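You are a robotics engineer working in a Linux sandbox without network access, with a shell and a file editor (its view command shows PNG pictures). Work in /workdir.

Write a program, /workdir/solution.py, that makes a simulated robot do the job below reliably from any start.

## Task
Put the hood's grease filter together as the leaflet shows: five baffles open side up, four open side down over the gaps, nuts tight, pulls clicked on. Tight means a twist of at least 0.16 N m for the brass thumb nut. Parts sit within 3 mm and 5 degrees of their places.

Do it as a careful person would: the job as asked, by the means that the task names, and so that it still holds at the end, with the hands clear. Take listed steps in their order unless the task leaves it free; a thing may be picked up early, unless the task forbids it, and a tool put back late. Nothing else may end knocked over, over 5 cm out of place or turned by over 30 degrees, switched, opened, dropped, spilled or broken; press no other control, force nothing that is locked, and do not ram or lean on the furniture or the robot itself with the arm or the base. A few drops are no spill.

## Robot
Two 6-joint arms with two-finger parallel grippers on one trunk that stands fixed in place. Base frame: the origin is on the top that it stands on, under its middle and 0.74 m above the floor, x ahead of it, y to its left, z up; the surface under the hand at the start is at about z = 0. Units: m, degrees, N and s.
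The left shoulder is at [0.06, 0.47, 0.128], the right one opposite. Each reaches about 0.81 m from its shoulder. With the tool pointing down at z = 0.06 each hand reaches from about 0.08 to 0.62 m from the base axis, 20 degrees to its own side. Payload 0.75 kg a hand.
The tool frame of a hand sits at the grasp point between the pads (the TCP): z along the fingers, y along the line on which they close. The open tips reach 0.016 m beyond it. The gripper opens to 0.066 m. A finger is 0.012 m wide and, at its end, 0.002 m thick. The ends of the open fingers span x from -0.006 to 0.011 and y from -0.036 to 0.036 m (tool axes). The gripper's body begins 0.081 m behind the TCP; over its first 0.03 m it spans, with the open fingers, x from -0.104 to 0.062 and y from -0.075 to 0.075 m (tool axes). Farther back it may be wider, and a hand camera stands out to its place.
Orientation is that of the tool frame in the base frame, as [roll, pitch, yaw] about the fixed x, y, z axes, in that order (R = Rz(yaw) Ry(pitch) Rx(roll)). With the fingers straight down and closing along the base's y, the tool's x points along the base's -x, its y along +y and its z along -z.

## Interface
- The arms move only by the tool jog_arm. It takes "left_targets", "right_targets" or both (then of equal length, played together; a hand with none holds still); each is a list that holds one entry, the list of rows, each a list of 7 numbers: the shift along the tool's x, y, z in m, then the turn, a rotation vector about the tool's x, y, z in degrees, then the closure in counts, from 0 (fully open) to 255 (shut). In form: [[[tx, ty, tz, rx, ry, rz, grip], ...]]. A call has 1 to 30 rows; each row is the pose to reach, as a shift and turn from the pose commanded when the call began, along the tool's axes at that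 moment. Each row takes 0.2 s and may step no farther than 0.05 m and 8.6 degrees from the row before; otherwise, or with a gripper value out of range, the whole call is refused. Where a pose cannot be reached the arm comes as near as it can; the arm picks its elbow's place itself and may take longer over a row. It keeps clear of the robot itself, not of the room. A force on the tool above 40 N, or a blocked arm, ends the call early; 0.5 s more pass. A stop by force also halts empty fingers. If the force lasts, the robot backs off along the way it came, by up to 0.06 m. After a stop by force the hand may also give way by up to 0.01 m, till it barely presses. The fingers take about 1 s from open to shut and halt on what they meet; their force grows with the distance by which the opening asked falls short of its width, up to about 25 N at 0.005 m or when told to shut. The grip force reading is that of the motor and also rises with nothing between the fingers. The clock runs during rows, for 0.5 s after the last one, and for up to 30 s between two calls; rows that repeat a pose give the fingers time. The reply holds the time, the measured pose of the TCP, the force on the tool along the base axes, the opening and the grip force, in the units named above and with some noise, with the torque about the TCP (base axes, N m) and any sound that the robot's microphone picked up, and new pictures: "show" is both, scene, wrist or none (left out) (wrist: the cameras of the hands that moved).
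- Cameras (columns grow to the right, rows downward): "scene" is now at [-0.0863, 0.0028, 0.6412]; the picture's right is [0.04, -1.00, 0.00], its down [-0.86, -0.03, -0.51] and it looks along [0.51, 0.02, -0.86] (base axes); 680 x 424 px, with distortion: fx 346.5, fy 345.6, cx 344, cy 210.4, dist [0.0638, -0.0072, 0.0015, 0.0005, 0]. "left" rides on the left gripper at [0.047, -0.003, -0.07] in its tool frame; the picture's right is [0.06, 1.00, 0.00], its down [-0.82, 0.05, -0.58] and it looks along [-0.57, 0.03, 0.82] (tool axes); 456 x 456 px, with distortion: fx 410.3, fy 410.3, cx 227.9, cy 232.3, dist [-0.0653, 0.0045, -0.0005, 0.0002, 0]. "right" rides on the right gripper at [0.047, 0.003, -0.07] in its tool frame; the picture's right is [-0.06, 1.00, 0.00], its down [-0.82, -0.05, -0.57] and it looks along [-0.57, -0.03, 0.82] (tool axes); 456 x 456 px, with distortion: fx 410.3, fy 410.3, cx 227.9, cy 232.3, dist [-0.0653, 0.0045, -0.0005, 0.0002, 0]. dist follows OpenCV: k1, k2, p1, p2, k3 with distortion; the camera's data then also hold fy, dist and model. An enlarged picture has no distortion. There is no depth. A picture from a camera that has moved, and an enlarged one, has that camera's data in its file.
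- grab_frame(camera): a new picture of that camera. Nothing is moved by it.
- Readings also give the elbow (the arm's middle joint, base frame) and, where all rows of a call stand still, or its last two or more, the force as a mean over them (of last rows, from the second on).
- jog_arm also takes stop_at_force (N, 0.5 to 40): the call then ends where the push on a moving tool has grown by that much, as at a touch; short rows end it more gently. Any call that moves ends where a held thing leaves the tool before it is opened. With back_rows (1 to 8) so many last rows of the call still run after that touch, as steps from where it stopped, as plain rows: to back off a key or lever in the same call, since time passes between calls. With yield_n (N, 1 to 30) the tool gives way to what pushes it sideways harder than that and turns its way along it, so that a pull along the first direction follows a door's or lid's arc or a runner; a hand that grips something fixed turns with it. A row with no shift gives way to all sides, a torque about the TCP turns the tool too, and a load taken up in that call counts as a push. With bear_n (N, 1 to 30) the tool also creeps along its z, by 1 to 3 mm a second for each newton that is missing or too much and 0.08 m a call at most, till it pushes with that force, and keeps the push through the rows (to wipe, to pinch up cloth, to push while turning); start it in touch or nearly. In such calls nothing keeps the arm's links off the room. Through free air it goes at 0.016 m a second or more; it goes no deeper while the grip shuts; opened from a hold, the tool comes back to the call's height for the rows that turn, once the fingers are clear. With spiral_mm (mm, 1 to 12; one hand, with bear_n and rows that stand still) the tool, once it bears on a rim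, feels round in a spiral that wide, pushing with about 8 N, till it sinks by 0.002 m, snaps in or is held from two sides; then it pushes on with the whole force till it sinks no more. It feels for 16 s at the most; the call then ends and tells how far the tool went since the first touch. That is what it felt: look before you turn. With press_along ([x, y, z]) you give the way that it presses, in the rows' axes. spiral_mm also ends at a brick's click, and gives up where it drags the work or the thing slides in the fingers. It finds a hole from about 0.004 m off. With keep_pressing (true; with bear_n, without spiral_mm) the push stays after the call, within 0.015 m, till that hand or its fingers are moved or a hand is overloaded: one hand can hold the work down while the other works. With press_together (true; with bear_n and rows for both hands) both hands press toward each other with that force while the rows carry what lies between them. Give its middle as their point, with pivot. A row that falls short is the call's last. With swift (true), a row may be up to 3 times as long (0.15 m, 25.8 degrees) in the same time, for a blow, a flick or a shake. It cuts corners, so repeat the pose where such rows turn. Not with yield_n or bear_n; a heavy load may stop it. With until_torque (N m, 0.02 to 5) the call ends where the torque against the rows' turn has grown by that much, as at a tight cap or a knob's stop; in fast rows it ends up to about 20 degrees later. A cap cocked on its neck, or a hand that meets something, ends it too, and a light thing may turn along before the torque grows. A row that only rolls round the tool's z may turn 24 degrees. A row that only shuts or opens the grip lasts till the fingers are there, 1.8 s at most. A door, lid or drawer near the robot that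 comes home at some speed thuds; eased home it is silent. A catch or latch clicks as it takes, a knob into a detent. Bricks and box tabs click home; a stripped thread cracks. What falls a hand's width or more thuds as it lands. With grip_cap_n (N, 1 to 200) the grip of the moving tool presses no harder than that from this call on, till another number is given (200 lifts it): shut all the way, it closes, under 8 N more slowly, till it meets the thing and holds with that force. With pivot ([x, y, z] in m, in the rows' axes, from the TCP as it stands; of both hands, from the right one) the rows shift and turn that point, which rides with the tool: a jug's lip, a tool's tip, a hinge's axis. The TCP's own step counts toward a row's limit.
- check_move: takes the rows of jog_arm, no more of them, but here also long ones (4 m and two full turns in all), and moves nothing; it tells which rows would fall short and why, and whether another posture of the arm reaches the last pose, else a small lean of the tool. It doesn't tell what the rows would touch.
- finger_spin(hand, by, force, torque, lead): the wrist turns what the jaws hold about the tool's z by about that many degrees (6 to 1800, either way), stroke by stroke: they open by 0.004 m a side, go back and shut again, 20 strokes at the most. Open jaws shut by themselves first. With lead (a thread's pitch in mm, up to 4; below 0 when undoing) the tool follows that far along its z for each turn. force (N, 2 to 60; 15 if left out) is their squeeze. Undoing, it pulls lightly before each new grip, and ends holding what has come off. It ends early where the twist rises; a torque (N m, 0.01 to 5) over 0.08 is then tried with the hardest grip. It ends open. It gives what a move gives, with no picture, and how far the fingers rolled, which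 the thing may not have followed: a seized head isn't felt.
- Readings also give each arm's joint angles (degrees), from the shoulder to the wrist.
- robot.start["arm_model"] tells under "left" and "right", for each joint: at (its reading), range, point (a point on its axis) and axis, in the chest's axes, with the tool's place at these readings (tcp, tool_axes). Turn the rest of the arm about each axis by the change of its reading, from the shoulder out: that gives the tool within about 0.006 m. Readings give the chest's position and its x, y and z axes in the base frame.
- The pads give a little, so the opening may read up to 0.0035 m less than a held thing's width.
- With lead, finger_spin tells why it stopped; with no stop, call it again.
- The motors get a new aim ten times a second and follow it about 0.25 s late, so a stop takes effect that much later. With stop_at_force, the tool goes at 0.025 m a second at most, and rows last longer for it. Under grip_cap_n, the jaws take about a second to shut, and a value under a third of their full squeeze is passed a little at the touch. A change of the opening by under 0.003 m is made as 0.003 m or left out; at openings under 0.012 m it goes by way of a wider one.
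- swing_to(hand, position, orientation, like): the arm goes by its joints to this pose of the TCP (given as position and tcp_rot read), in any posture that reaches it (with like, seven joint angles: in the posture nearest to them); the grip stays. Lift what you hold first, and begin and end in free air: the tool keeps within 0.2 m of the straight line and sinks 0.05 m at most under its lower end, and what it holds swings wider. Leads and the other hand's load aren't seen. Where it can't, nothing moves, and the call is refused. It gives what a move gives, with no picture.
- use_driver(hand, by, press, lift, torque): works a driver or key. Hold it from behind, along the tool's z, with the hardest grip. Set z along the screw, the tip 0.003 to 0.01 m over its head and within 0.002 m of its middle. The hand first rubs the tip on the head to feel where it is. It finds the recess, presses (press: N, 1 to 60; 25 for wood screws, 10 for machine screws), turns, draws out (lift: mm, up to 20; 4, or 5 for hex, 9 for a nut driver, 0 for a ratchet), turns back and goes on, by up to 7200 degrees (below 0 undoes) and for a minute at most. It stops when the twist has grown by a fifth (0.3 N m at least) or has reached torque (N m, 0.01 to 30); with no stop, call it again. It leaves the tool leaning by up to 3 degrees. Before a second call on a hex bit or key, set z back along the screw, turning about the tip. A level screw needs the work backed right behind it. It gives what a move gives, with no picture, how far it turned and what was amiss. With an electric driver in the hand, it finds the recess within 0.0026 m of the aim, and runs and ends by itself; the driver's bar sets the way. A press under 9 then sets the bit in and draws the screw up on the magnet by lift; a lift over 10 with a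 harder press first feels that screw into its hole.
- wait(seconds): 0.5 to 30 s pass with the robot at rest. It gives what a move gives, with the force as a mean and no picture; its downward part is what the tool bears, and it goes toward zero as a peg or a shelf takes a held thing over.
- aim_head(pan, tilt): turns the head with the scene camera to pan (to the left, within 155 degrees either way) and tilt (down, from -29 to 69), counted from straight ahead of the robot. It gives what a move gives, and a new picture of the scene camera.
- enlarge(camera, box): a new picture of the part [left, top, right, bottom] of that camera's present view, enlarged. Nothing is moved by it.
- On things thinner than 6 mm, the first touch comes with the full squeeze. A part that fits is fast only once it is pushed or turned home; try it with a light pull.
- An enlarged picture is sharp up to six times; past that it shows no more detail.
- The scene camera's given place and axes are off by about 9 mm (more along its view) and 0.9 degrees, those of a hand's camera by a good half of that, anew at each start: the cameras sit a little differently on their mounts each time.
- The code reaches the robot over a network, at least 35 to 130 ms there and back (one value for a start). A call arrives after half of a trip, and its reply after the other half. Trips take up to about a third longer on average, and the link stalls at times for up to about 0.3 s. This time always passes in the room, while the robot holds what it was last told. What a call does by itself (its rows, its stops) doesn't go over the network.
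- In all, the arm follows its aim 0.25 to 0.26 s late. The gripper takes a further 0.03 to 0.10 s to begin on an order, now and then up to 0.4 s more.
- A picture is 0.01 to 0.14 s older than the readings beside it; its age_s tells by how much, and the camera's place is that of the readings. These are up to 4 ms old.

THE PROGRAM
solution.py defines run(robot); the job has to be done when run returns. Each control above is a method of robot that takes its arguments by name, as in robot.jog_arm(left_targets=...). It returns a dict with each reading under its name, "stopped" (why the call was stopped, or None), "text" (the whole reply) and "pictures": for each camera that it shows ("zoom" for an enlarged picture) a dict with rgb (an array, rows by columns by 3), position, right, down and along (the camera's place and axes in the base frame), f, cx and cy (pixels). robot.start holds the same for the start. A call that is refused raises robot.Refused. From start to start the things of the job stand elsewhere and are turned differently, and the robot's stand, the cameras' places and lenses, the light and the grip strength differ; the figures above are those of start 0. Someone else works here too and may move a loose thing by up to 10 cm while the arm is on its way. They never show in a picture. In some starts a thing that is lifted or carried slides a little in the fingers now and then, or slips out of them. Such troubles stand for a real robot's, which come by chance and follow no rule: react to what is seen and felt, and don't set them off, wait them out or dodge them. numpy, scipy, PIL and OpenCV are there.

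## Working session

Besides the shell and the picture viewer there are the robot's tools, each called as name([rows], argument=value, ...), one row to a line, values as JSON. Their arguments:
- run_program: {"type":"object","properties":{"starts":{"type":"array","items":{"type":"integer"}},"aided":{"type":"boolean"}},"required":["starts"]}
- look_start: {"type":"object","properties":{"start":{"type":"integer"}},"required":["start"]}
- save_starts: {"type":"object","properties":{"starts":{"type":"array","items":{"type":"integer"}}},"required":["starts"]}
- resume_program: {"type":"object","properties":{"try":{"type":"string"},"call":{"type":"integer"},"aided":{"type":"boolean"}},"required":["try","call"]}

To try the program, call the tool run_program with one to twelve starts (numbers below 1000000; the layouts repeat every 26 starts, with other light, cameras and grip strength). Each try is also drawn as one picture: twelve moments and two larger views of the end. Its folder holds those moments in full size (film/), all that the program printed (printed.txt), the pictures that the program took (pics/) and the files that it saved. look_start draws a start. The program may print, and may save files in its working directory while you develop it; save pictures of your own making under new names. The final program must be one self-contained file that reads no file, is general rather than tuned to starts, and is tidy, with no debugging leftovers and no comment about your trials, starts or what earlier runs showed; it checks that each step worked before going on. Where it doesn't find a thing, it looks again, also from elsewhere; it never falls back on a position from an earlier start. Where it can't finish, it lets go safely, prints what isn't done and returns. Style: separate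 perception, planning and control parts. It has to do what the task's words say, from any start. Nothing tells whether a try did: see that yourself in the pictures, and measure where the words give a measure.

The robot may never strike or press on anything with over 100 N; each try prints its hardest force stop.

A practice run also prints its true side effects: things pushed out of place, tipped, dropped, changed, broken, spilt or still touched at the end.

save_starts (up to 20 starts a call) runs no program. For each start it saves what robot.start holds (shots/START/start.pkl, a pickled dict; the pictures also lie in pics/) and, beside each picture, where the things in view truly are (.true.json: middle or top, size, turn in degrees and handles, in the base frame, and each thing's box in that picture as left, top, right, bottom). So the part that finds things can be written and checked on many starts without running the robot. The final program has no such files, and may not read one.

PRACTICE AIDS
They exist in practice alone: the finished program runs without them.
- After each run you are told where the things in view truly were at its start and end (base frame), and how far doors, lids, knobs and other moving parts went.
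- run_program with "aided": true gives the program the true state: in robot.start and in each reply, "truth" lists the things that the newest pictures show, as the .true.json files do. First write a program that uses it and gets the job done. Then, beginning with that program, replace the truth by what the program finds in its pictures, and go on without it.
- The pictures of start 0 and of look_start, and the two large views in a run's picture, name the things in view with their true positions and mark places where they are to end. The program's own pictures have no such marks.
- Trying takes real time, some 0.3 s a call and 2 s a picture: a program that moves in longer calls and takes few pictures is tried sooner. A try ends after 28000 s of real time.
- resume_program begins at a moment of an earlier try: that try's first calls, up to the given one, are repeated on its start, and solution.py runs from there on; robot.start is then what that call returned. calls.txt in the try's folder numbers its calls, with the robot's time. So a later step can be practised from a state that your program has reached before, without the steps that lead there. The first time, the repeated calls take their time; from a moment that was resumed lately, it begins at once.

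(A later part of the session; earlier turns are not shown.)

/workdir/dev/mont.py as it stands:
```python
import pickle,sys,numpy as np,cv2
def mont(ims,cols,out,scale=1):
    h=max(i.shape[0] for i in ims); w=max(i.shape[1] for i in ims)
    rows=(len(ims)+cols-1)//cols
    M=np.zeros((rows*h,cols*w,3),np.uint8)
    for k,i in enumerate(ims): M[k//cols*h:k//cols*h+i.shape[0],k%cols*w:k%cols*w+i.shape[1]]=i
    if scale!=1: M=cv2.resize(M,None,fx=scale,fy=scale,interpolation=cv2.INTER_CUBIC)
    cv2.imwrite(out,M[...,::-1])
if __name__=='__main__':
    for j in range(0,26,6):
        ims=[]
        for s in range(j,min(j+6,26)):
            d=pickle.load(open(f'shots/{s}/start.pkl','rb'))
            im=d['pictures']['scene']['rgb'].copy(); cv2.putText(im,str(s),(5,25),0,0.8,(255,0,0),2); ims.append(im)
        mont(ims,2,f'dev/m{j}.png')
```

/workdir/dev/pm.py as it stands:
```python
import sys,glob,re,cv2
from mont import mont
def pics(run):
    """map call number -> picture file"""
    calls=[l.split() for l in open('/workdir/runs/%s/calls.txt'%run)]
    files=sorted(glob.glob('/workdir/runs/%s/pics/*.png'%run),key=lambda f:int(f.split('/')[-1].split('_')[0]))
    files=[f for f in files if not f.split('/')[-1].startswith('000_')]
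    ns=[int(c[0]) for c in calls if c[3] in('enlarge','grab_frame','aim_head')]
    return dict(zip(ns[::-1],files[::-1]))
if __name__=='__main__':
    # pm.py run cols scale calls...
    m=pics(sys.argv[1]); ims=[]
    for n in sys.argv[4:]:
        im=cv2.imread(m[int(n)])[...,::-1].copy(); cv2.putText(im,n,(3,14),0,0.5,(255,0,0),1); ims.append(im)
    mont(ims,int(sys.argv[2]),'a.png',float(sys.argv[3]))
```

```bash
cd /workdir; cat src/d_belief.py; cat dev/helpers.py dev/devform.py dev/build.py; sed -n 1,40p src/a_geometry.py
```

```text
# ======================================================================================
# Perception: what the robot believes about itself and the things
# ======================================================================================

class Belief:
    """A Kalman filter over the small errors of every calibration and pose, kept in blocks of six."""

    def __init__(self):
        self.mean, self.covariance = np.zeros(0), np.zeros((0, 0))

    def add(self, deviations):
        block = np.arange(6) + len(self.mean)
        self.mean, self.covariance = np.pad(self.mean, (0, 6)), np.pad(self.covariance, (0, 6))
        self.loosen(block, deviations)
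        return block

    def loosen(self, block, deviations, axes=np.eye(3)):
        """Adds doubt along and about the given axes."""
        modes = np.kron(np.eye(2), axes) * deviations
        self.covariance[np.ix_(block, block)] += modes @ modes.T

    def fade(self, block, keep, deviations):
        """Keeps a share of what is known of a block and replaces the rest by fresh uncertainty."""
        self.mean[block] *= keep
        self.covariance[block] *= keep
        self.covariance[:, block] *= keep
        self.loosen(block, deviations * math.sqrt(1 - keep ** 2))

    def modes(self, body, other):
        """The six independent changes of the state that make up the doubt about one body's pose in another's axes."""
        index = np.union1d(body.unknowns, other.unknowns)
        back = inv(inv(other.pose()) @ body.pose())
        slopes = np.zeros((6, len(self.mean)))
        for i in index:
            state = self.mean.copy()
            state[i] += 1e-5
            slopes[:, i] = offset(back @ inv(other.pose(state)) @ body.pose(state)) * [1, 1, 1, 0.1, 0.1, 0.1] / 1e-5
        variances, directions = np.linalg.eigh(slopes @ self.covariance @ slopes.T)
        return self.covariance @ slopes.T @ directions / np.sqrt(variances.clip(1e-14))

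    def fit(self, view, camera, body, shape, blockers, start=None):
        """Fits a body's shape to a picture, within the present doubt.

        `blockers` gives, for a state, the (shape, pose, margin) of whatever may hide the body.
        """
        modes = self.modes(body, camera)

        def place(unknowns):
            state = self.mean + modes @ unknowns
            return inv(camera.pose(state)) @ body.pose(state)

        def in_the_way(unknowns):
            state = self.mean + modes @ unknowns
            to_camera = inv(camera.pose(state))
            return [(other, to_camera @ placed, margin) for other, placed, margin in blockers(state)]

        fit = Fit(view, shape, place, in_the_way, start)
        fit.modes = modes
        return fit

    def accept(self, fit):
        self.mean = self.mean + fit.modes @ fit.unknowns
        self.covariance -= fit.modes @ (np.eye(6) - np.linalg.inv(np.eye(6) + fit.information)) @ fit.modes.T


class Body:
    """Something whose pose, on a parent or in the room, is known up to one block of the belief."""

    def __init__(self, belief, parent, nominal, deviations):
        self.belief, self.parent, self.nominal = belief, parent, nominal
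        self.block = belief.add(deviations)

    def put(self, parent, nominal, deviations):
        """Starts afresh from a pose in the parent's axes."""
        self.parent, self.nominal = parent, nominal
        self.belief.fade(self.block, 0.0, deviations)

    def loosen(self, deviations):
        """Adds doubt along and about its own axes."""
        self.belief.loosen(self.block, deviations)

    def slip(self, distance):
        """Moves it along its own x axis."""
        self.nominal = pose(self.local()[:3, 0] * distance) @ self.nominal

    @property
    def unknowns(self):
        return np.r_[self.block, self.parent.unknowns] if self.parent else self.block

    def local(self, state=None):
        return self.nominal @ nudge((self.belief.mean if state is None else state)[self.block])

    def pose(self, state=None):
        return self.parent.pose(state) @ self.local(state) if self.parent else self.local(state)


class Hand:
    """Where an arm's tool truly is, given what its motors read: the arm's base, its joints' zeros and its
    camera all sit a little off, and some slack changes with the posture."""

    SLACK = np.radians([0.07, 0.08, 0.08, 0.15, 0.15, 0.15])

    def __init__(self, belief, side, start):
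        self.belief, self.side = belief, side
        shoulder = np.add(start["chest position"], start["arm_model"][side]["point"][1])
        self.linkage = Linkage(shoulder)
        self.base = Body(belief, None, pose(shoulder), spread(5, 0.4))
        self.zeros = belief.add(np.radians([1.5, 1.5, 1.5, 3.5, 2.5, 3.5]))
        self.slack = belief.add(self.SLACK)
        self.camera = Body(belief, self, np.eye(4), spread((3, 3, 6), 0.35))
        self.unknowns = np.r_[self.base.block, self.zeros, self.slack]
        self.mounts = []
        self.joints = None
        self.read(start)

    def read(self, reply):
        """Takes over the readings of a reply."""
        angles = Rotation.from_euler("xyz", reply[self.side + "_tcp_rot"], degrees=True)
        self.reading = pose(reply[self.side + "_position"], angles.as_matrix())
        self.opening = reply[self.side + "_gripper_width"]
        self._move_to(self.linkage.solve(self.reading))

    def read_view(self, view):
        """Takes the posture from the pose that came with the hand's picture, which is finer than the reading."""
        self.mounts.append(offset(inv(self.reading) @ view.reported))
        self.camera.nominal = nudge(np.median(self.mounts, axis=0))
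        self._move_to(self.linkage.solve(view.reported @ inv(self.camera.nominal)))

    def _move_to(self, joints):
        if self.joints is not None:
            self.belief.fade(self.slack, math.exp(-norm(joints - self.joints) / (40 * DEG)), self.SLACK)
        self.joints = joints

    def _stand(self, state):
        return self.base.pose(state) @ pose(-self.linkage.shoulder)

    def links(self, joints, state=None):
        """True poses of the upper arm, the forearm and the tool at these readings."""
        state = self.belief.mean if state is None else state
        stand = self._stand(state)
        return [stand @ link for link in self.linkage.links(joints + state[self.zeros] + state[self.slack])]

    def pose(self, state=None):
        return self.links(self.joints, state)[2]

    def solids(self, joints, state=None):
        """The (shape, pose) of the arm's pieces, with the fingers first."""
        upper, fore, tool = self.links(joints, state)
        return [(fingers(round(self.opening / MM)), tool), (GRIPPER, tool), (LINK, fore), (LINK, upper)]

    def joints_for(self, target):
        """The readings at which the tool truly has this pose (or each of a stack), whether or not they are possible."""
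        state = self.belief.mean
        joints = self.linkage.solve(inv(self._stand(state)) @ target)
        joints = np.where(joints[..., 2:3] == 0, joints, joints - state[self.zeros] - state[self.slack])
        return wrap(joints)

    def leeway(self, target):
        """How far each joint stays inside its range at this pose, or at each of a stack."""
        return self.linkage.leeway(self.joints_for(target))

    def leaned(self, target, ease=0.0):
        """The pose, leaning about the fingertips towards the shoulder as far as is needed to reach it.

        It leans by up to `ease` to keep the elbow well bent, since a straight arm is a soft one.
        """
        if self.joints_for(target)[2] > (Linkage.WELL_BENT if ease else Linkage.STRAIGHTEST):
            return target
        axis = unit(np.cross(-target[:3, 2], self.linkage.shoulder - target[:3, 3]))
        tips, angles = carry(target, [PINCH])[0], np.arange(0, 50, 0.25) * DEG
        poses = np.array([about(tips, turn(axis, angle)) @ target for angle in angles])
        return poses[np.argmax(self.joints_for(poses)[:, 2] > np.where(angles < ease, Linkage.WELL_BENT, Linkage.STRAIGHTEST))]

    def upright(self, point, roll=0.0):
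        """The tool's pose with the fingertips round a point, as upright as can be, at this reading of its roll."""
        tool = self.leaned(pose(point + FINGER_TIP * Z, turn(Y, math.pi)), 5 * DEG)
        tool = self.links(np.r_[self.joints_for(tool)[:5], roll])[2]
        return pose(point - FINGER_TIP * tool[:3, 2], tool)
import glob,os,sys,time,pickle,traceback
from mont import mont
np.set_printoptions(suppress=True,linewidth=200,precision=2)
def mmd(g): return np.r_[g[:3]*1000,g[3:]/DEG].round(1)
def P(T): return '(%.0f %.0f %.1f yaw %.1f tilt %.1f)'%(*T[:3,3]*1000,heading(T)/DEG,math.acos(np.clip(T[2,2],-1,1))/DEG)
def draw(fit,k=1,im=None):
    if im is None: im=cv2.resize(fit.view.rgb,None,fx=k,fy=k,interpolation=cv2.INTER_CUBIC)
    if len(fit.chosen) and hasattr(fit,'found') and len(fit.found)==len(fit.chosen):
        for u,v,f in zip(fit.pixels(fit.unknowns,-0.0003),fit.pixels(fit.unknowns,0.0003),fit.found):
            cv2.line(im,tuple((((u+.5)*k-.5)*16).astype(int)),tuple((((v+.5)*k-.5)*16).astype(int)),(0,255,0) if f>.5 else (255,0,0),1,cv2.LINE_AA,4)
    return im
def save(name,im): cv2.imwrite(name,np.ascontiguousarray(im[...,::-1]))
NAMES={id(k.shape):k.name.split()[-1] for k in KINDS}
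class Dbg:
    n=0; t0=time.time(); calls=0; time=0; file=None; view=None; im=None; name=None; row=0; robot=None; fits=[]; stop=None; truth=[]; truth_at=-1; moves=0; frame=None
class Halt(BaseException): pass
Thing.pinned=False; Seat.turns=0.0; Finder.lost=[]; Job.troubled=None
def log(*a):
    if Dbg.file is None: Dbg.file=open('log.txt','a')
    print('[%d %.0fs]'%(Dbg.calls,Dbg.time),*a,file=Dbg.file,flush=True)
SHARED={k:v for k,v in globals().items() if isinstance(v,(Shape,Kind))}
class _P(pickle.Pickler):
    def persistent_id(self,o):
        if isinstance(o,(Shape,Kind)):
            for k,v in SHARED.items():
                if v is o: return k
        if o is Dbg.robot and o is not None: return 'robot'
        if isinstance(o,np.ndarray) and o.shape==(8000,4,4): return 'meet'
class _U(pickle.Unpickler):
    def persistent_load(self,k):
        if k=='meet': return Planner(type('B',(),{'hands':0})).meeting_poses
        return Dbg.robot if k=='robot' else SHARED[k]
def checkpoint(job):
    os.makedirs('ck',exist_ok=True)
    w=job.eyes.wide; keep=(w.rgb,w.log,w._maps); w.rgb=w.log=None; w._maps={}
    l=job.eyes.link; r=l.reply; l.reply={k:v for k,v in r.items() if k!='pictures'}
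    with open('ck/%04d.pkl'%Dbg.calls,'wb') as f: _P(f).dump(job)
    w.rgb,w.log,w._maps=keep; l.reply=r
def restore(run,call):
    with open('/workdir/runs/%s/ck/%04d.pkl'%(run,call),'rb') as f: state=_U(f).load()
    Dbg.calls=call
    return state
def wrap_method(cls,name,before=None,after=None):
    f0=getattr(cls,name)
    def f(self,*a,**k):
        if before: before(self,*a,**k)
        t=time.time(); r=f0(self,*a,**k)
        if after: after(self,r,time.time()-t,*a,**k)
        return r
    f.__name__=name; setattr(cls,name,f)
def F(arm): return np.array(arm.link.reply[arm.side+'_force']).round(0)
def instrument(robot,pics=True):
    Dbg.robot=robot
    os.makedirs('fits',exist_ok=True)
    def fitted(self,f,dt,view,camera,body,shape,blockers,start=None):
        f.name=body.kind.name.split()[-1] if hasattr(body,'kind') else 'fingers'; f.ch=mmd(offset(inv(f.place(np.zeros(6)))@f.place(f.unknowns)))
        f.im=draw(f) if pics else None
        if Dbg.view is not view: Dbg.view,Dbg.im,Dbg.name,Dbg.row=view,view.rgb.copy(),'fits/%04d%s.jpg'%(Dbg.calls,'H' if view.size[0]>460 else ''),0
        Dbg.fits.append(f)
    wrap_method(Belief,'fit',after=fitted)
    def show(f,tag):
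        log('   ',tag,'H' if f.view.size[0]>460 else 'w',f.name,'%.2f%s ext %.0f u %.1f'%(f.support,'/p%.2f'%f.pinned*(f.name in('baffle','bar')),f.extent,norm(f.unknowns)),f.ch,'of',' '.join('%.2f/%.0f'%(g.support,g.merit) for g in Dbg.fits),'(#%d)'%[g is f for g in Dbg.fits].index(True)); Dbg.fits=[]
        if pics:
            m=(f.im!=f.view.rgb).any(2); Dbg.im[m]=f.im[m]; Dbg.row+=1
            cv2.putText(Dbg.im,'c%d %s %s %.2f'%(Dbg.calls,tag,f.name,f.support),(4,14+13*Dbg.row),0,0.4,(255,255,0),1); cv2.imwrite(Dbg.name,Dbg.im[...,::-1],[cv2.IMWRITE_JPEG_QUALITY,90])
    wrap_method(Belief,'accept',before=lambda self,f:show(f,'ok'))
    def flush(*a,**k):
        if Dbg.fits: show(max(Dbg.fits,key=lambda f:f.merit),'NO')
    for c,n in ((Eyes,'see'),(Eyes,'see_fingers'),(Finder,'confirm'),(Finder,'_verify'),(Finder,'in_seat')): wrap_method(c,n,after=flush)
    wrap_method(Finder,'_best',before=lambda self,v,t,places,*a:(flush(),log('  try',t.kind.name,P(places[0]))))
    c0=Link.call
    def call(self,name,**kw):
        flush()
        try: r=c0(self,name,**kw)
        except Exception as e:
            log('REFUSED',name,e); raise
        Dbg.calls+=1; Dbg.time=r.get('time',Dbg.time)
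        if r.get('truth') and name in('enlarge','grab_frame'):
            tr=r['truth']; tr=tr['things'] if isinstance(tr,dict) else tr
            if Dbg.truth_at!=Dbg.moves: Dbg.truth=[]
            Dbg.truth=Dbg.truth+tr; Dbg.truth_at=Dbg.moves
        if name in('jog_arm','swing_to'): Dbg.moves+=1
        if r.get('stopped'): log('STOPPED',name,r['stopped'])
        extra=[l for l in r['text'].split('\n') if not l.startswith(('time','left_','right_','chest','head pan','left joints','right joints','stops so far'))]
        if extra and name not in('enlarge','grab_frame','check_move','aim_head','swing_to'): log('TEXT',name,extra)
        return r
    Link.call=call
    def versus(self,r,dt,side,thing,*a):
        if Dbg.truth_at!=Dbg.moves: return
        key=thing.kind.name.split()[-1]; p=thing.pose()[:3,3]*1000
        c=[t for t in Dbg.truth if key in t['name']]
        Dbg.frame=next((t for t in Dbg.truth if 'frame' in t['name']),Dbg.frame)
        if not c or not Dbg.frame: return
        t=min(c,key=lambda t:norm(np.array(t['centre'])*1000-p))
        fe=self.frame.pose()[:3,3]*1000-np.array(Dbg.frame['centre'])*[1000,1000,0]
        z=carry(thing.pose(),thing.shape.corners)[:,2]*1000
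        log('  TRUTH',key,'err',(p-np.array(t['centre'])*1000-fe).round(1),'frame err',fe.round(1),'foot/top err',(np.array([z.min(),z.max()])-np.array(t['foot_top_z'])*1000).round(1),'true rel',((np.array(t['centre'])-Dbg.frame['centre'])*1000+[0,0,25]).round(),'yaw',t['yaw'],Dbg.frame['yaw'],'tilt',t['tilt'])
    wrap_method(Skills,'watch',after=versus); wrap_method(Skills,'inspect',after=versus); wrap_method(Fastening,'_stroke',after=lambda self,r,dt,arm,seat,*a:log('  stroke from turns %.2f twist %.2f'%(seat.turns,r)))
    def world(self,*a,**k):
        for t in self.bench.things: log('  thing',t.kind.name,P(t.pose()) if t.found else 'MISSING')
    wrap_method(Job,'survey',after=world)
    def step(self):
        checkpoint(self); log('CK real %.0f cpu %.0f'%(time.time()-Dbg.t0,time.process_time()),'open',[len(s) for s in self.open_seats()])
        if Dbg.stop and Dbg.stop(self): raise Halt
    for n in ('advance','survey','draw_frame'): wrap_method(Job,n,before=step)
    wrap_method(Job,'calibrate',after=lambda self,r,dt,s:log('calibrated',s,self.bench.belief.mean[self.bench.hands[s].zeros]/DEG,'cam',mmd(self.bench.belief.mean[self.bench.hands[s].camera.block]),'head',mmd(self.bench.belief.mean[self.eyes.head.block])))
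    wrap_method(Job,'recover',before=lambda self:(log('SETBACK',sys.exc_info()[1]),setattr(Dbg,'n',Dbg.n+1)))
    wrap_method(Planner,'next_pick',after=lambda self,r,dt,*a:log('PICK',r[0].name,(r[0].place[:2,3]*1000),r[2],P(r[4]),'grip',mmd(offset(inv(r[4])@r[3]@turn(Y,math.pi))),'%.1fs'%dt))
    wrap_method(Planner,'next_move',after=lambda self,r,dt,s,t,seat:log('MOVE',r[0],s,P(r[1][0] if r[0]=='pass' else r[1]),'held',mmd(offset(inv(t.local())@turn(Y,math.pi))),*(['then',mmd(offset(r[1][2]@turn(Y,math.pi)))] if r[0]=='pass' else []),'%.1fs'%dt))
    wrap_method(Planner,'frame_pull',after=lambda self,r,dt:log('PULL FRAME',r and (r[0],r[2]*1000)))
    wrap_method(Planner,'upright_hand',after=lambda self,r,dt,*a:log('UPRIGHT',r[0],np.degrees(r[1])))
    wrap_method(Thing,'misfit',after=lambda self,r,dt,T:log('  misfit %.1f %.1f'%(r[0]*1000,r[1]*1000),mmd(gap(T,self.pose()))))
    wrap_method(Arm,'learn_sag',before=lambda self:log('  dq',self.side[0],(self.hand.joints-self.goal)/DEG,'bias',self.bias/DEG))
    wrap_method(Arm,'open_to',after=lambda self,r,dt,w:log('  open',self.side[0],'%.0f -> %.1f'%(w*1000,self.hand.opening*1000),F(self),mmd(gap(self.intended(),self.hand.pose()))))
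    wrap_method(Arm,'slide',after=lambda self,r,dt,*a,**k:log('  slid',self.side[0],'%.0f'%(self.hand.pose()[2,3]*1000),mmd(gap(a[-1],self.hand.pose())),F(self)))
    wrap_method(Arm,'roll',after=lambda self,r,dt,a,*b,**k:a>0 and log('  roll %.0f'%(self.goal[5]/DEG),'twist %.2f'%self.twist(),'STOP'*r))
    wrap_method(Fastening,'_tighten',after=lambda self,r,dt,*a:log('  tightened %.2f'%r,'friction %.2f'%a[2]))
def dev_run(robot,resume=None,stop=None):
    instrument(robot); Dbg.stop=stop
    try:
        job=restore(*resume) if resume else Job(robot)
        job.work(); job.finish(); log('END real %.0f'%(time.time()-Dbg.t0),[len(s) for s in job.open_seats()])
    except Halt: log('HALT')
    except Exception:
        log('CRASH',traceback.format_exc()); raise
DOWN=rot(Y*math.pi)
def down(x,y,z,yaw=0,lean=0): return pose((x,y,z),rot(Z*yaw*DEG)@rot(-Y*lean*DEG)@DOWN)
exec(open('/workdir/dev/load.py').read())
def run(robot): dev_run(robot,stop=lambda job:Dbg.n>=6)
"""Concatenates src/ into solution.py (or the path given)."""
import glob,sys,ast
text='\n\n\n'.join(open(f).read().strip('\n') for f in sorted(glob.glob('/workdir/src/[a-z]_*.py')))+'\n'
ast.parse(text)
open(sys.argv[1] if len(sys.argv)>1 else '/workdir/solution.py','w').write(text)
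print(len(text.split('\n')),'lines;',sum(len(l)>120 for l in text.split('\n')),'over 120')
"""Assembles the cooker hood's grease filter with two arms.

The file has five parts: geometry, part models, perception, control and planning.
Lengths are in metres, angles in radians unless a name says otherwise, and a pose is a 4 x 4 matrix.
"""
import copy
import functools
import itertools
import math

import cv2
import numpy as np
from scipy.optimize import linear_sum_assignment
from scipy.spatial import ConvexHull
from scipy.spatial.transform import Rotation

MM = 0.001
DEG = math.pi / 180
X, Y, Z = np.eye(3)
SIDES = ("left", "right")


# ======================================================================================
# Geometry
# ======================================================================================

def rot(vector):
    """Rotation matrix of a rotation vector."""
    return cv2.Rodrigues(np.asarray(vector, float))[0]


def rotvec(matrix):
    return Rotation.from_matrix(matrix[:3, :3]).as_rotvec()


def pose(position=(0, 0, 0), rotation=None):
    result = np.eye(4)
    result[:3, 3] = position
    if rotation is not None:
        result[:3, :3] = rotation[:3, :3]
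```

```bash
cd /workdir; grep -n -E "stroke|tighten|SETBACK|STOPPED" runs/033_start64/log.txt | cut -c1-200 | tail -70
```

```text
223:[142 196s] SETBACK the lower baffle doesn't lie in its seat
366:[216 307s] STOPPED jog_arm stopped in row 6 (left hand): the held thing left the tool; the commanded pose is now the measured one
368:[216 307s] SETBACK the left arm stopped: stopped in row 6 (left hand): the held thing left the tool; the commanded pose is now the measured one
502:[282 390s] SETBACK the lower baffle doesn't lie in its seat
944:[490 650s]   stroke from turns 0.00 twist 0.00
951:[496 660s]   stroke from turns 0.75 twist 0.00
958:[502 672s]   stroke from turns 1.50 twist 0.00
966:[509 683s]   stroke from turns 2.25 twist 0.00
973:[515 693s]   stroke from turns 3.00 twist 0.00
980:[521 705s]   stroke from turns 3.75 twist 0.00
988:[528 717s]   stroke from turns 4.50 twist 0.00
995:[534 731s]   stroke from turns 5.25 twist 0.00
1001:[540 740s] STOPPED jog_arm stopped in row 3 (right hand): the torque grew by the amount asked; the commanded pose is now the measured one
1004:[544 744s]   tightened 0.28 friction 0.01
1005:[544 744s]   stroke from turns 6.00 twist 0.28
1082:[584 800s]   stroke from turns 0.00 twist 0.00
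1091:[591 813s]   stroke from turns 0.75 twist 0.00
1102:[599 827s]   stroke from turns 1.50 twist 0.00
1110:[606 838s]   stroke from turns 2.25 twist 0.00
1117:[612 851s]   stroke from turns 3.00 twist 0.00
1126:[619 863s]   stroke from turns 3.75 twist 0.00
1134:[626 875s]   stroke from turns 4.50 twist 0.00
1141:[632 890s]   stroke from turns 5.25 twist 0.00
1147:[638 899s] STOPPED jog_arm stopped in row 3 (right hand): the torque grew by the amount asked; the commanded pose is now the measured one
1150:[646 908s] STOPPED jog_arm stopped in row 3 (right hand): the held thing left the tool; the commanded pose is now the measured one
1152:[646 908s] SETBACK the right arm stopped: stopped in row 3 (right hand): the held thing left the tool; the commanded pose is now the measured one
1166:[657 921s] STOPPED jog_arm stopped in row 2 (right hand): the torque grew by the amount asked; the commanded pose is now the measured one
1169:[660 925s] STOPPED jog_arm stopped in row 4 (right hand): the held thing left the tool; the commanded pose is now the measured one
1171:[660 925s] SETBACK the right arm stopped: stopped in row 4 (right hand): the held thing left the tool; the commanded pose is now the measured one
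1183:[670 936s] STOPPED jog_arm stopped in row 3 (right hand): the torque grew by the amount asked; the commanded pose is now the measured one
1186:[671 938s] STOPPED jog_arm stopped in row 4 (right hand): the held thing left the tool; the commanded pose is now the measured one
1188:[671 938s] SETBACK the right arm stopped: stopped in row 4 (right hand): the held thing left the tool; the commanded pose is now the measured one
```

```bash
cd /workdir; sed -n 1100,1200p runs/033_start64/log.txt | cut -c1-190; grep -n -E "^\s*(63[6-9]|64[0-7]) " runs/033_start64/calls.txt | cut -c1-250
```

```text
[598 823s]   open r 0 -> 23.2 [-8. -6.  0.] [-0.7  0.2  0.1 -0.2  0.2  0.1]
[599 827s]   roll 102 twist 0.06 
[599 827s]   stroke from turns 1.50 twist 0.00
[600 828s]   open r 36 -> 36.5 [-1. -1.  0.] [-1.4  0.2 -0.8 -0.3  0.6  0.3]
[601 829s]   slid r 66 [-0.7  0.1 -1.4 -0.   0.4 -0.1] [ 2.  2. -2.]
[603 832s]     ok w frame 0.81 ext 158 u 1.7 [-1.5 -0.9 -1.1 -0.1  0.2  0.1] of 0.76/54 0.81/66 (#1)
[604 834s]   slid r 64 [0.3 1.  1.7 0.1 0.1 0.1] [1. 1. 3.]
[604 834s]   dq r [ 0.    0.19 -0.7   0.13  0.44 -0.06] bias [ 0.06 -0.19  0.41 -0.04 -0.46  0.04]
[605 835s]   open r 0 -> 23.2 [0. 2. 5.] [-0.2 -0.  -0.5  0.  -0.   0. ]
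[606 838s]   roll 102 twist 0.02 
[606 838s]   stroke from turns 2.25 twist 0.00
[607 840s]   open r 36 -> 36.2 [ 0.  0. -0.] [-1.4  0.5 -2.8 -0.2  0.1  0.4]
[608 841s]   slid r 69 [-0.4  0.2 -0.6 -0.1  0.2  0.1] [ 0.  1. -4.]
[610 845s]   slid r 61 [ 0.9 -1.  -0.8 -0.3 -0.  -0.1] [ 6.  8. -0.]
[610 845s]   dq r [-0.07  0.21 -0.25 -0.19  0.23  0.01] bias [ 0.06 -0.07 -0.01  0.03 -0.2   0.  ]
[611 846s]   open r 0 -> 23.2 [ 9. 10.  1.] [-1.8  1.6 -0.9  0.1 -0.2  0.3]
[612 851s]   roll 102 twist -0.00 
[612 851s]   stroke from turns 3.00 twist 0.00
[613 852s]   open r 36 -> 36.2 [ 1. -0. -2.] [-1.9 -0.  -0.4 -0.1 -0.   0.5]
[614 853s]   slid r 68 [-1.3  0.6 -0.4  0.1 -0.2  0.2] [ 1.  1. -2.]
[616 857s]   slid r 64 [-0.1  1.   2.9  0.4 -0.  -0.1] [4. 4. 1.]
[616 857s]   dq r [ 0.01 -0.2  -0.17  0.21  0.06  0.12] bias [ 0.02  0.05 -0.16 -0.08 -0.06  0.01]
[617 858s]   slid r 60 [-0.4 -0.7 -1.2 -0.   0.  -0. ] [-3. -1.  1.]
[617 858s]   dq r [-0.01 -0.16  0.53 -0.01 -0.31  0.03] bias [ 0.02 -0.07 -0.26  0.05 -0.02  0.08]
[618 860s]   open r 0 -> 23.2 [0. 0. 4.] [-0.8  1.   0.2 -0.  -0.   0.1]
[619 863s]   roll 102 twist 0.03 
[619 863s]   stroke from turns 3.75 twist 0.00
[620 864s]   open r 36 -> 36.2 [ 0.  1. -0.] [-2.1  1.3 -1.9 -0.4  0.2  0.8]
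[621 865s]   slid r 66 [ 0.  -0.8 -1.5 -0.1  0.   0.2] [ 5.  4. -3.]
[623 868s]     ok w frame 0.65 ext 156 u 1.8 [ 0.3 -0.2 -1.2 -0.1  0.2 -0.3] of 0.65/40 0.63/37 (#0)
[624 870s]   slid r 60 [ 0.3 -0.1 -0.7  0.1 -0.1  0. ] [-3. -3.  1.]
[624 870s]   dq r [-0.02 -0.09  0.3  -0.04 -0.36 -0.04] bias [ 0.02 -0.17  0.06  0.04 -0.21  0.1 ]
[625 871s]   open r 0 -> 23.2 [-6. -6.  1.] [-1.8  1.1 -1.3 -0.1  0.2  0.2]
[626 875s]   roll 102 twist 0.08 
[626 875s]   stroke from turns 4.50 twist 0.00
[627 876s]   open r 36 -> 36.5 [ 1.  1. -1.] [-2.5  1.  -2.6 -0.3  0.3  0.9]
[628 878s]   slid r 66 [ 1.  -0.4  0.3 -0.2  0.3 -0. ] [-0.  0. -2.]
[630 882s]   slid r 60 [ 0.1 -1.3 -0.2 -0.4  0.3  0.1] [1. 1. 1.]
[630 882s]   dq r [-0.09  0.22 -0.4  -0.02  0.63 -0.15] bias [ 0.01 -0.22  0.24  0.02 -0.43  0.08]
[631 883s]   open r 0 -> 23.2 [3. 4. 5.] [-1.6  1.8 -0.9  0.  -0.2  0.3]
[632 890s]   roll 102 twist 0.11 
[632 890s]   stroke from turns 5.25 twist 0.00
[633 891s]   open r 36 -> 36.2 [2. 4. 2.] [-2.7  2.1 -4.9 -0.1 -0.1  0.1]
[634 892s]   slid r 66 [-0.5  1.1 -1.   0.   0.   0. ] [ 2.  2. -3.]
[636 897s]   slid r 63 [ 0.4  0.8  2.   0.1 -0.  -0. ] [5. 5. 2.]
[636 897s]   dq r [ 0.01  0.13 -0.62  0.06  0.41  0.02] bias [-0.05 -0.09  0.    0.   -0.05 -0.01]
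[637 898s]   open r 0 -> 23.2 [8. 8. 2.] [-1.   0.1 -3.4  0.   0.   0. ]
[638 899s] STOPPED jog_arm stopped in row 3 (right hand): the torque grew by the amount asked; the commanded pose is now the measured one
[638 899s] TEXT jog_arm ['stopped in row 3 (right hand): the torque grew by the amount asked; the commanded pose is now the measured one']
[638 899s]   roll -155 twist -0.16 STOP
[646 908s] STOPPED jog_arm stopped in row 3 (right hand): the held thing left the tool; the commanded pose is now the measured one
[646 908s] TEXT jog_arm ['stopped in row 3 (right hand): the held thing left the tool; the commanded pose is now the measured one']
[646 908s] SETBACK the right arm stopped: stopped in row 3 (right hand): the held thing left the tool; the commanded pose is now the measured one
[647 910s]   open r 40 -> 40.0 [0. 1. 2.] [-1.5  3.1  1.2  0.4 -0.1  0.2]
[648 911s]   slid r 110 [-0.9  1.  -4.8 -0.4  0.3 -0. ] [ 2.  2. -3.]
[648 911s] CK real 2404 cpu 126 open [3, 2]
[648 911s] UPRIGHT right [-168.  168.]
[651 914s]     ok w frame 0.62 ext 164 u 1.8 [-2.5 -1.1  1.1  0.2 -0.2 -1.2] of 0.53/12 0.62/37 (#1)
[652 916s]   slid r 77 [-0.3 -0.3 -3.5  0.1 -0.1 -0. ] [ 8. 10. -0.]
[652 916s]   dq r [ 0.   -0.27  1.22  0.01 -1.09  0.04] bias [-0.04 -0.01 -0.37  0.04  0.2   0.  ]
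[653 918s]   slid r 80 [ 1.   0.4  0.2 -0.3  0.  -0.1] [-6. -7. -1.]
[653 918s]   dq r [ 0.02  0.62 -1.19 -0.21  0.83  0.14] bias [-0.04 -0.17  0.11  0.04 -0.28  0.03]
[654 918s]     ok w frame 0.61 ext 170 u 1.2 [ 0.1  0.4  0.7  0.1 -0.1  0.1] of 0.61/37 0.50/20 (#0)
[655 919s]   slid r 61 [0.2 0.9 0.7 0.2 0.1 0.3] [-2. -2.  1.]
[655 919s]   dq r [-0.02  0.13 -0.35  0.2   0.14 -0.34] bias [-0.03  0.2  -0.37 -0.09  0.2   0.11]
[656 920s]   open r 0 -> 24.8 [-5. -6.  3.] [-0.2 -0.2 -0.5 -0.1  0.  -0. ]
[657 921s] STOPPED jog_arm stopped in row 2 (right hand): the torque grew by the amount asked; the commanded pose is now the measured one
[657 921s] TEXT jog_arm ['stopped in row 2 (right hand): the torque grew by the amount asked; the commanded pose is now the measured one']
[657 921s]   roll -165 twist -0.19 STOP
[660 925s] STOPPED jog_arm stopped in row 4 (right hand): the held thing left the tool; the commanded pose is now the measured one
[660 925s] TEXT jog_arm ['stopped in row 4 (right hand): the held thing left the tool; the commanded pose is now the measured one']
[660 925s] SETBACK the right arm stopped: stopped in row 4 (right hand): the held thing left the tool; the commanded pose is now the measured one
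[661 926s]   open r 40 -> 40.0 [ 0. -0.  0.] [-0.1  0.1  0.2  0.  -0.  -0. ]
[662 928s]   slid r 112 [ 0.3 -0.3 -3.2 -0.3  0.1 -0. ] [-0. -1. -2.]
[662 928s] CK real 2450 cpu 127 open [3, 2]
[662 928s] UPRIGHT right [-168.  168.]
[665 930s]     ok w frame 0.60 ext 156 u 1.6 [-2.2 -0.7  1.3  0.1 -0.  -0.9] of 0.55/17 0.60/33 (#1)
[666 932s]   slid r 81 [-0.1  0.5  0.9  0.3 -0.3 -0.1] [0. 1. 1.]
[666 932s]   dq r [ 0.06 -0.37  0.56 -0.04 -0.58  0.15] bias [-0.04  0.28 -0.58  0.03  0.28 -0.09]
[667 932s]     ok w frame 0.64 ext 165 u 2.1 [-0.5 -0.1 -0.1  0.  -0.1 -0.1] of 0.64/39 0.62/39 (#0)
[668 934s]   slid r 62 [-0.2 -0.6  1.4  0.1 -0.2 -0.1] [-7. -7. -1.]
[668 934s]   dq r [ 0.   -0.42  0.52 -0.08 -0.27  0.08] bias [-0.    0.05 -0.25  0.01 -0.07 -0.  ]
[669 935s]   open r 0 -> 23.2 [-7. -8. -1.] [-0.8  0.8 -0.3 -0.2  0.3  0.2]
[670 936s] STOPPED jog_arm stopped in row 3 (right hand): the torque grew by the amount asked; the commanded pose is now the measured one
[670 936s] TEXT jog_arm ['stopped in row 3 (right hand): the torque grew by the amount asked; the commanded pose is now the measured one']
[670 936s]   roll -148 twist -0.15 STOP
[671 938s] STOPPED jog_arm stopped in row 4 (right hand): the held thing left the tool; the commanded pose is now the measured one
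[671 938s] TEXT jog_arm ['stopped in row 4 (right hand): the held thing left the tool; the commanded pose is now the measured one']
[671 938s] SETBACK the right arm stopped: stopped in row 4 (right hand): the held thing left the tool; the commanded pose is now the measured one
[672 940s]   open r 40 -> 40.0 [1. 1. 0.] [ 0.  -0.  -0.  -0.   0.1 -0. ]
[673 941s]   slid r 111 [-0.3 -0.7 -4.6 -0.3  0.2 -0.1] [-6. -5. -2.]
[673 941s] CK real 2486 cpu 127 open [3, 2]
[673 941s] HALT
636:636 896.6 s jog_arm
637:637 897.6 s jog_arm
638:638 898.7 s jog_arm
639:639 900.0 s jog_arm
640:640 901.2 s jog_arm
641:641 902.3 s jog_arm
642:642 903.5 s jog_arm
643:643 904.6 s jog_arm
644:644 905.8 s jog_arm
645:645 907.0 s jog_arm
646:646 908.4 s jog_arm
647:647 909.7 s jog_arm
```

```bash
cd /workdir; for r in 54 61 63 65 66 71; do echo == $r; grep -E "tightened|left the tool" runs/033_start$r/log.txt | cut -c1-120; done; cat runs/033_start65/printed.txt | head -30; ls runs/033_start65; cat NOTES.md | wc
```

```text
== 54
[270 394s] STOPPED jog_arm stopped in row 6 (left hand): the held thing left the tool; the commanded pose is now the mea
[270 394s] TEXT jog_arm ['stopped in row 6 (left hand): the held thing left the tool; the commanded pose is now the meas
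[270 394s] SETBACK the left arm stopped: stopped in row 6 (left hand): the held thing left the tool; the commanded pose 
[495 708s]   tightened 0.27 friction 0.04
[588 868s]   tightened 0.26 friction 0.03
[681 1027s]   tightened 0.27 friction 0.04
[804 1233s]   tightened 0.28 friction 0.03
== 61
[575 796s]   tightened 0.30 friction 0.03
[662 943s]   tightened 0.31 friction 0.03
[765 1116s]   tightened 0.27 friction 0.04
[868 1277s]   tightened 0.32 friction 0.02
== 63
[495 674s]   tightened 0.25 friction 0.04
[580 801s] STOPPED jog_arm stopped in row 8 (right hand): the held thing left the tool; the commanded pose is now the me
[580 801s] TEXT jog_arm ['stopped in row 8 (right hand): the held thing left the tool; the commanded pose is now the mea
[585 808s]   tightened -0.00 friction 0.04
[597 832s]   tightened 0.27 friction 0.03
[690 981s]   tightened 0.26 friction 0.02
[794 1152s]   tightened 0.28 friction 0.05
== 65
[577 781s]   tightened 0.25 friction 0.03
[666 921s]   tightened 0.25 friction 0.04
[761 1080s]   tightened 0.28 friction 0.05
[862 1245s] STOPPED jog_arm stopped in row 3 (left hand): the held thing left the tool; the commanded pose is now the me
[862 1245s] TEXT jog_arm ['stopped in row 3 (left hand): the held thing left the tool; the commanded pose is now the mea
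[862 1245s] SETBACK the left arm stopped: stopped in row 3 (left hand): the held thing left the tool; the commanded pose
[877 1263s] STOPPED jog_arm stopped in row 3 (left hand): the held thing left the tool; the commanded pose is now the me
[877 1263s] TEXT jog_arm ['stopped in row 3 (left hand): the held thing left the tool; the commanded pose is now the mea
[877 1263s] SETBACK the left arm stopped: stopped in row 3 (left hand): the held thing left the tool; the commanded pose
[892 1280s] STOPPED jog_arm stopped in row 1 (left hand): the held thing left the tool; the commanded pose is now the me
[892 1280s] TEXT jog_arm ['stopped in row 1 (left hand): the held thing left the tool; the commanded pose is now the mea
[892 1280s] SETBACK the left arm stopped: stopped in row 1 (left hand): the held thing left the tool; the commanded pose
[905 1296s]   tightened 0.26 friction 0.04
== 66
[588 869s]   tightened 0.29 friction 0.03
[688 1043s]   tightened 0.31 friction 0.05
[794 1222s]   tightened 0.31 friction 0.02
[906 1419s]   tightened 0.31 friction 0.04
== 71
[530 766s]   tightened 0.27 friction 0.04
[626 930s]   tightened 0.28 friction 0.03
[719 1086s]   tightened 0.26 friction 0.03
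[826 1259s]   tightened 0.25 friction 0.03
Trying again: the lower baffle doesn't lie in its seat.
Trying again: the lower baffle doesn't lie in its seat.
Trying again: the left arm stopped: stopped in row 3 (left hand): the held thing left the tool; the commanded pose is now the measured one.
Trying again: the left arm stopped: stopped in row 3 (left hand): the held thing left the tool; the commanded pose is now the measured one.
Trying again: the left arm stopped: stopped in row 1 (left hand): the held thing left the tool; the commanded pose is now the measured one.
The grease filter is put together.
calls.txt
ck
film
film.png
fits
log.txt
pics
printed.txt
solution.py
     19     439    2712
```

```bash
cd /workdir; grep -E "TRUTH" runs/033_start64/log.txt | tail -8 | cut -c1-200; ls runs/033_start64/fits | tail -8; cat dev/crop.py
```

```text
[548 747s]   TRUTH nut err [ 56.5 322.3  33.4] frame err [ 0.9  0.3 -0. ] foot/top err [33.8 33.9] true rel [-175. -424.    7.] yaw -98.0 -89.0 tilt 0
[558 764s]   TRUTH nut err [ 1.1  0.1 -0.8] frame err [ 0.9  0.3 -0. ] foot/top err [-0.4 -0.2] true rel [ -24. -566.   92.] yaw -143.0 -89.0 tilt 0
[560 768s]   TRUTH nut err [ 1.7  1.2 -0.8] frame err [ 0.7  0.2 -0. ] foot/top err [-1.4 -1.3] true rel [120. -97.  92.] yaw -81.0 -89.0 tilt 1
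[563 770s]   TRUTH nut err [ 1.6  1.6 -0.7] frame err [ 0.7  0.3 -0. ] foot/top err [-1.2 -1.2] true rel [120. -98.  62.] yaw -82.0 -89.0 tilt 0
[565 772s]   TRUTH nut err [ 1.   0.8 -1.3] frame err [ 0.6  0.2 -0. ] foot/top err [-0.8 -1.7] true rel [120. -98.  60.] yaw -82.0 -89.0 tilt 0
[567 774s]   TRUTH nut err [ 1.6  0.7 -1.5] frame err [ 0.6  0.3 -0. ] foot/top err [-1. -1.] true rel [121. -99.  61.] yaw -82.0 -89.0 tilt 0
[569 776s]   TRUTH nut err [ 2.   0.4 -1.6] frame err [ 0.4  1.2 -0. ] foot/top err [-1.1 -1. ] true rel [121. -98.  47.] yaw -80.0 -89.0 tilt 0
[573 780s]   TRUTH nut err [ 1.8 -0.3 -2.5] frame err [ 0.8  1.1 -0. ] foot/top err [-2.2 -1.9] true rel [121. -98.  47.] yaw -80.0 -89.0 tilt 0
0576.jpg
0581.jpg
0603.jpg
0623.jpg
0651.jpg
0654.jpg
0665.jpg
0667.jpg
import sys,cv2,numpy as np
from pm import pics
from mont import mont
# crop.py run scale x0 y0 x1 y1 calls...   raw and overlay side by side
run,k=sys.argv[1],float(sys.argv[2]); x0,y0,x1,y1=map(int,sys.argv[3:7]); m=pics(run); ims=[]
import os
for n in sys.argv[7:]:
    for f in (m[int(n)],next((p for p in ('/workdir/runs/%s/fits/%04d%s.jpg'%(run,int(n),h) for h in ('','H')) if os.path.exists(p)),m[int(n)])):
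        im=cv2.resize(cv2.imread(f)[y0:y1,x0:x1,::-1],None,fx=k,fy=k,interpolation=cv2.INTER_CUBIC).copy(); cv2.putText(im,n,(3,14),0,0.5,(255,0,0),1); ims.append(im)
mont(ims,2 if (x1-x0)*k>400 else 4,'/workdir/a.png',1.0)
```

```bash
cd /workdir; sed -n '/^\[85[0-9] /,/^\[906 /p' runs/033_start65/log.txt | grep -v -E "TEXT|dq " | cut -c1-150
```

```text
[850 1225s]   slid l 60 [ 0.   0.2 -0.7  0.  -0.  -0.1] [ 9. -9.  1.]
[851 1226s]   open l 0 -> 23.1 [10. -8.  0.] [-0.7  0.2 -0.5 -0.2 -0.1 -0.1]
[852 1232s]   roll 102 twist 0.11 
[852 1232s]   stroke from turns 5.25 twist 0.00
[853 1233s]   open l 36 -> 36.1 [ 6. -6.  1.] [ 0.4  0.7  5.  -0.3 -0.2  0.2]
[854 1234s]   slid l 70 [ 1.4  0.6  3.3 -0.3 -0.5  0.2] [ 1.  0. -2.]
[856 1238s]   slid l 62 [-0.5  0.7  0.9 -0.2  0.   0.1] [ 2. -1.  2.]
[857 1239s]   open l 0 -> 23.1 [-8.  6. -0.] [-0.7 -0.2 -1.8  0.1  0.2 -0. ]
[858 1240s] STOPPED jog_arm stopped in row 3 (left hand): the torque grew by the amount asked; the commanded pose is now the measured one
[858 1240s]   roll -162 twist -0.14 STOP
[862 1245s] STOPPED jog_arm stopped in row 3 (left hand): the held thing left the tool; the commanded pose is now the measured one
[862 1245s] SETBACK the left arm stopped: stopped in row 3 (left hand): the held thing left the tool; the commanded pose is now the measured one
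[863 1246s]   open l 40 -> 40.0 [ 1. -1.  1.] [ 0.  -0.1  0.1  0.   0.  -0. ]
[864 1248s]   slid l 114 [-0.3 -0.1 -3.4  0.2  0.1 -0.1] [-7.  6. -3.]
[864 1248s] CK real 3280 cpu 149 open [1, 2]
[864 1248s] UPRIGHT left [-168.  168.]
[867 1250s]     ok w frame 0.60 ext 189 u 1.8 [-0.8  0.7 -1.   0.1  0.2  0.2] of 0.60/39 0.63/43 (#0)
[868 1252s]   slid l 84 [ 0.4 -1.3  3.8 -0.3 -0.4 -0.2] [-3.  3.  1.]
[869 1253s]   slid l 78 [-0.1  0.5 -2.7  0.3 -0.   0.2] [-2.  1.  1.]
[870 1254s]   slid l 82 [-0.3 -0.5  1.8  0.   0.1  0.2] [ 5. -4. -0.]
[871 1254s]     ok w frame 0.56 ext 174 u 0.9 [-0.2 -0.  -0.3  0.1  0.1  0.1] of 0.56/31 0.54/27 (#0)
[872 1256s]   slid l 58 [-0.3  0.2 -2.8 -0.2 -0.1 -0.2] [ 0. -1.  1.]
[873 1258s]   slid l 61 [ 0.5 -0.4  0.4  0.1  0.2 -0.2] [-7.  6. -1.]
[874 1259s]   open l 0 -> 23.7 [-8.  6.  0.] [-0.6 -0.9  1.5  0.2 -0.1  0.1]
[875 1260s] STOPPED jog_arm stopped in row 3 (left hand): the torque grew by the amount asked; the commanded pose is now the measured one
[875 1260s]   roll -155 twist -0.18 STOP
[877 1263s] STOPPED jog_arm stopped in row 3 (left hand): the held thing left the tool; the commanded pose is now the measured one
[877 1263s] SETBACK the left arm stopped: stopped in row 3 (left hand): the held thing left the tool; the commanded pose is now the measured one
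[878 1264s]   open l 40 -> 40.0 [ 1. -1.  1.] [0. 0. 0. 0. 0. 0.]
[879 1266s]   slid l 111 [ 0.2  0.3 -3.1  0.4  0.3  0. ] [-8.  8. -2.]
[879 1266s] CK real 3330 cpu 150 open [1, 2]
[879 1266s] UPRIGHT left [-168.  168.]
[882 1269s]     ok w frame 0.66 ext 185 u 2.6 [-1.9  2.2 -2.1  0.3  0.2  1.4] of 0.61/24 0.66/48 (#1)
[883 1270s]   slid l 83 [ 0.5  0.4  2.6 -0.1 -0.2  0.3] [-6.  5. -1.]
[884 1272s]   slid l 79 [ 0.4  0.8 -1.3  0.2  0.2  0.1] [-6.  6. -1.]
[885 1272s]     ok w frame 0.56 ext 159 u 1.1 [-0.4  0.2 -0.3  0.1  0.1 -0.1] of 0.56/27 0.60/33 (#0)
[886 1273s]   slid l 62 [ 0.1 -0.1  1.4 -0.  -0.   0. ] [ 2. -2.  2.]
[887 1274s]   open l 0 -> 23.9 [-1.  1.  4.] [-0.5 -0.2 -1.1  0.1  0.1 -0.1]
[888 1275s] STOPPED jog_arm stopped in row 3 (left hand): the torque grew by the amount asked; the commanded pose is now the measured one
[888 1275s]   roll -156 twist -0.20 STOP
[892 1280s] STOPPED jog_arm stopped in row 1 (left hand): the held thing left the tool; the commanded pose is now the measured one
[892 1280s] SETBACK the left arm stopped: stopped in row 1 (left hand): the held thing left the tool; the commanded pose is now the measured one
[893 1282s]   open l 40 -> 40.0 [ 2. -1.  1.] [-0.1  0.  -0.1  0.1  0.  -0. ]
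[894 1283s]   slid l 111 [ 1.  -0.5 -3.1  0.4  0.2  0.1] [-8.  8. -2.]
[894 1283s] CK real 3369 cpu 151 open [1, 2]
[894 1283s] UPRIGHT left [-168.  168.]
[897 1286s]     ok w frame 0.61 ext 187 u 2.2 [-3.1  3.5 -1.6  0.3  0.1  1.2] of 0.52/-0 0.61/40 (#1)
[898 1288s]   slid l 78 [-0.9 -0.  -1.8 -0.1 -0.2 -0.1] [ 1. -0.  2.]
[899 1288s]     ok w frame 0.62 ext 166 u 2.3 [-1.5  1.8 -1.1  0.1  0.1 -0.8] of 0.53/25 0.62/36 (#1)
[900 1290s]   slid l 61 [-0.7 -1.2  0.  -0.2  0.1 -0.1] [ 0. -1.  2.]
[901 1291s]   open l 0 -> 23.8 [ 1. -1.  7.] [ 0.7  0.8 -1.  -0.  -0.1  0. ]
[902 1292s] STOPPED jog_arm stopped in row 3 (left hand): the torque grew by the amount asked; the commanded pose is now the measured one
[902 1292s]   roll -156 twist -0.18 STOP
[905 1296s]   tightened 0.26 friction 0.04
[905 1296s]   stroke from turns 6.00 twist 0.26
[906 1296s]   open l 36 -> 36.1 [ 1. -2. -3.] [ 1.5 -0.7  2.6  0.  -0.2  1.7]
```

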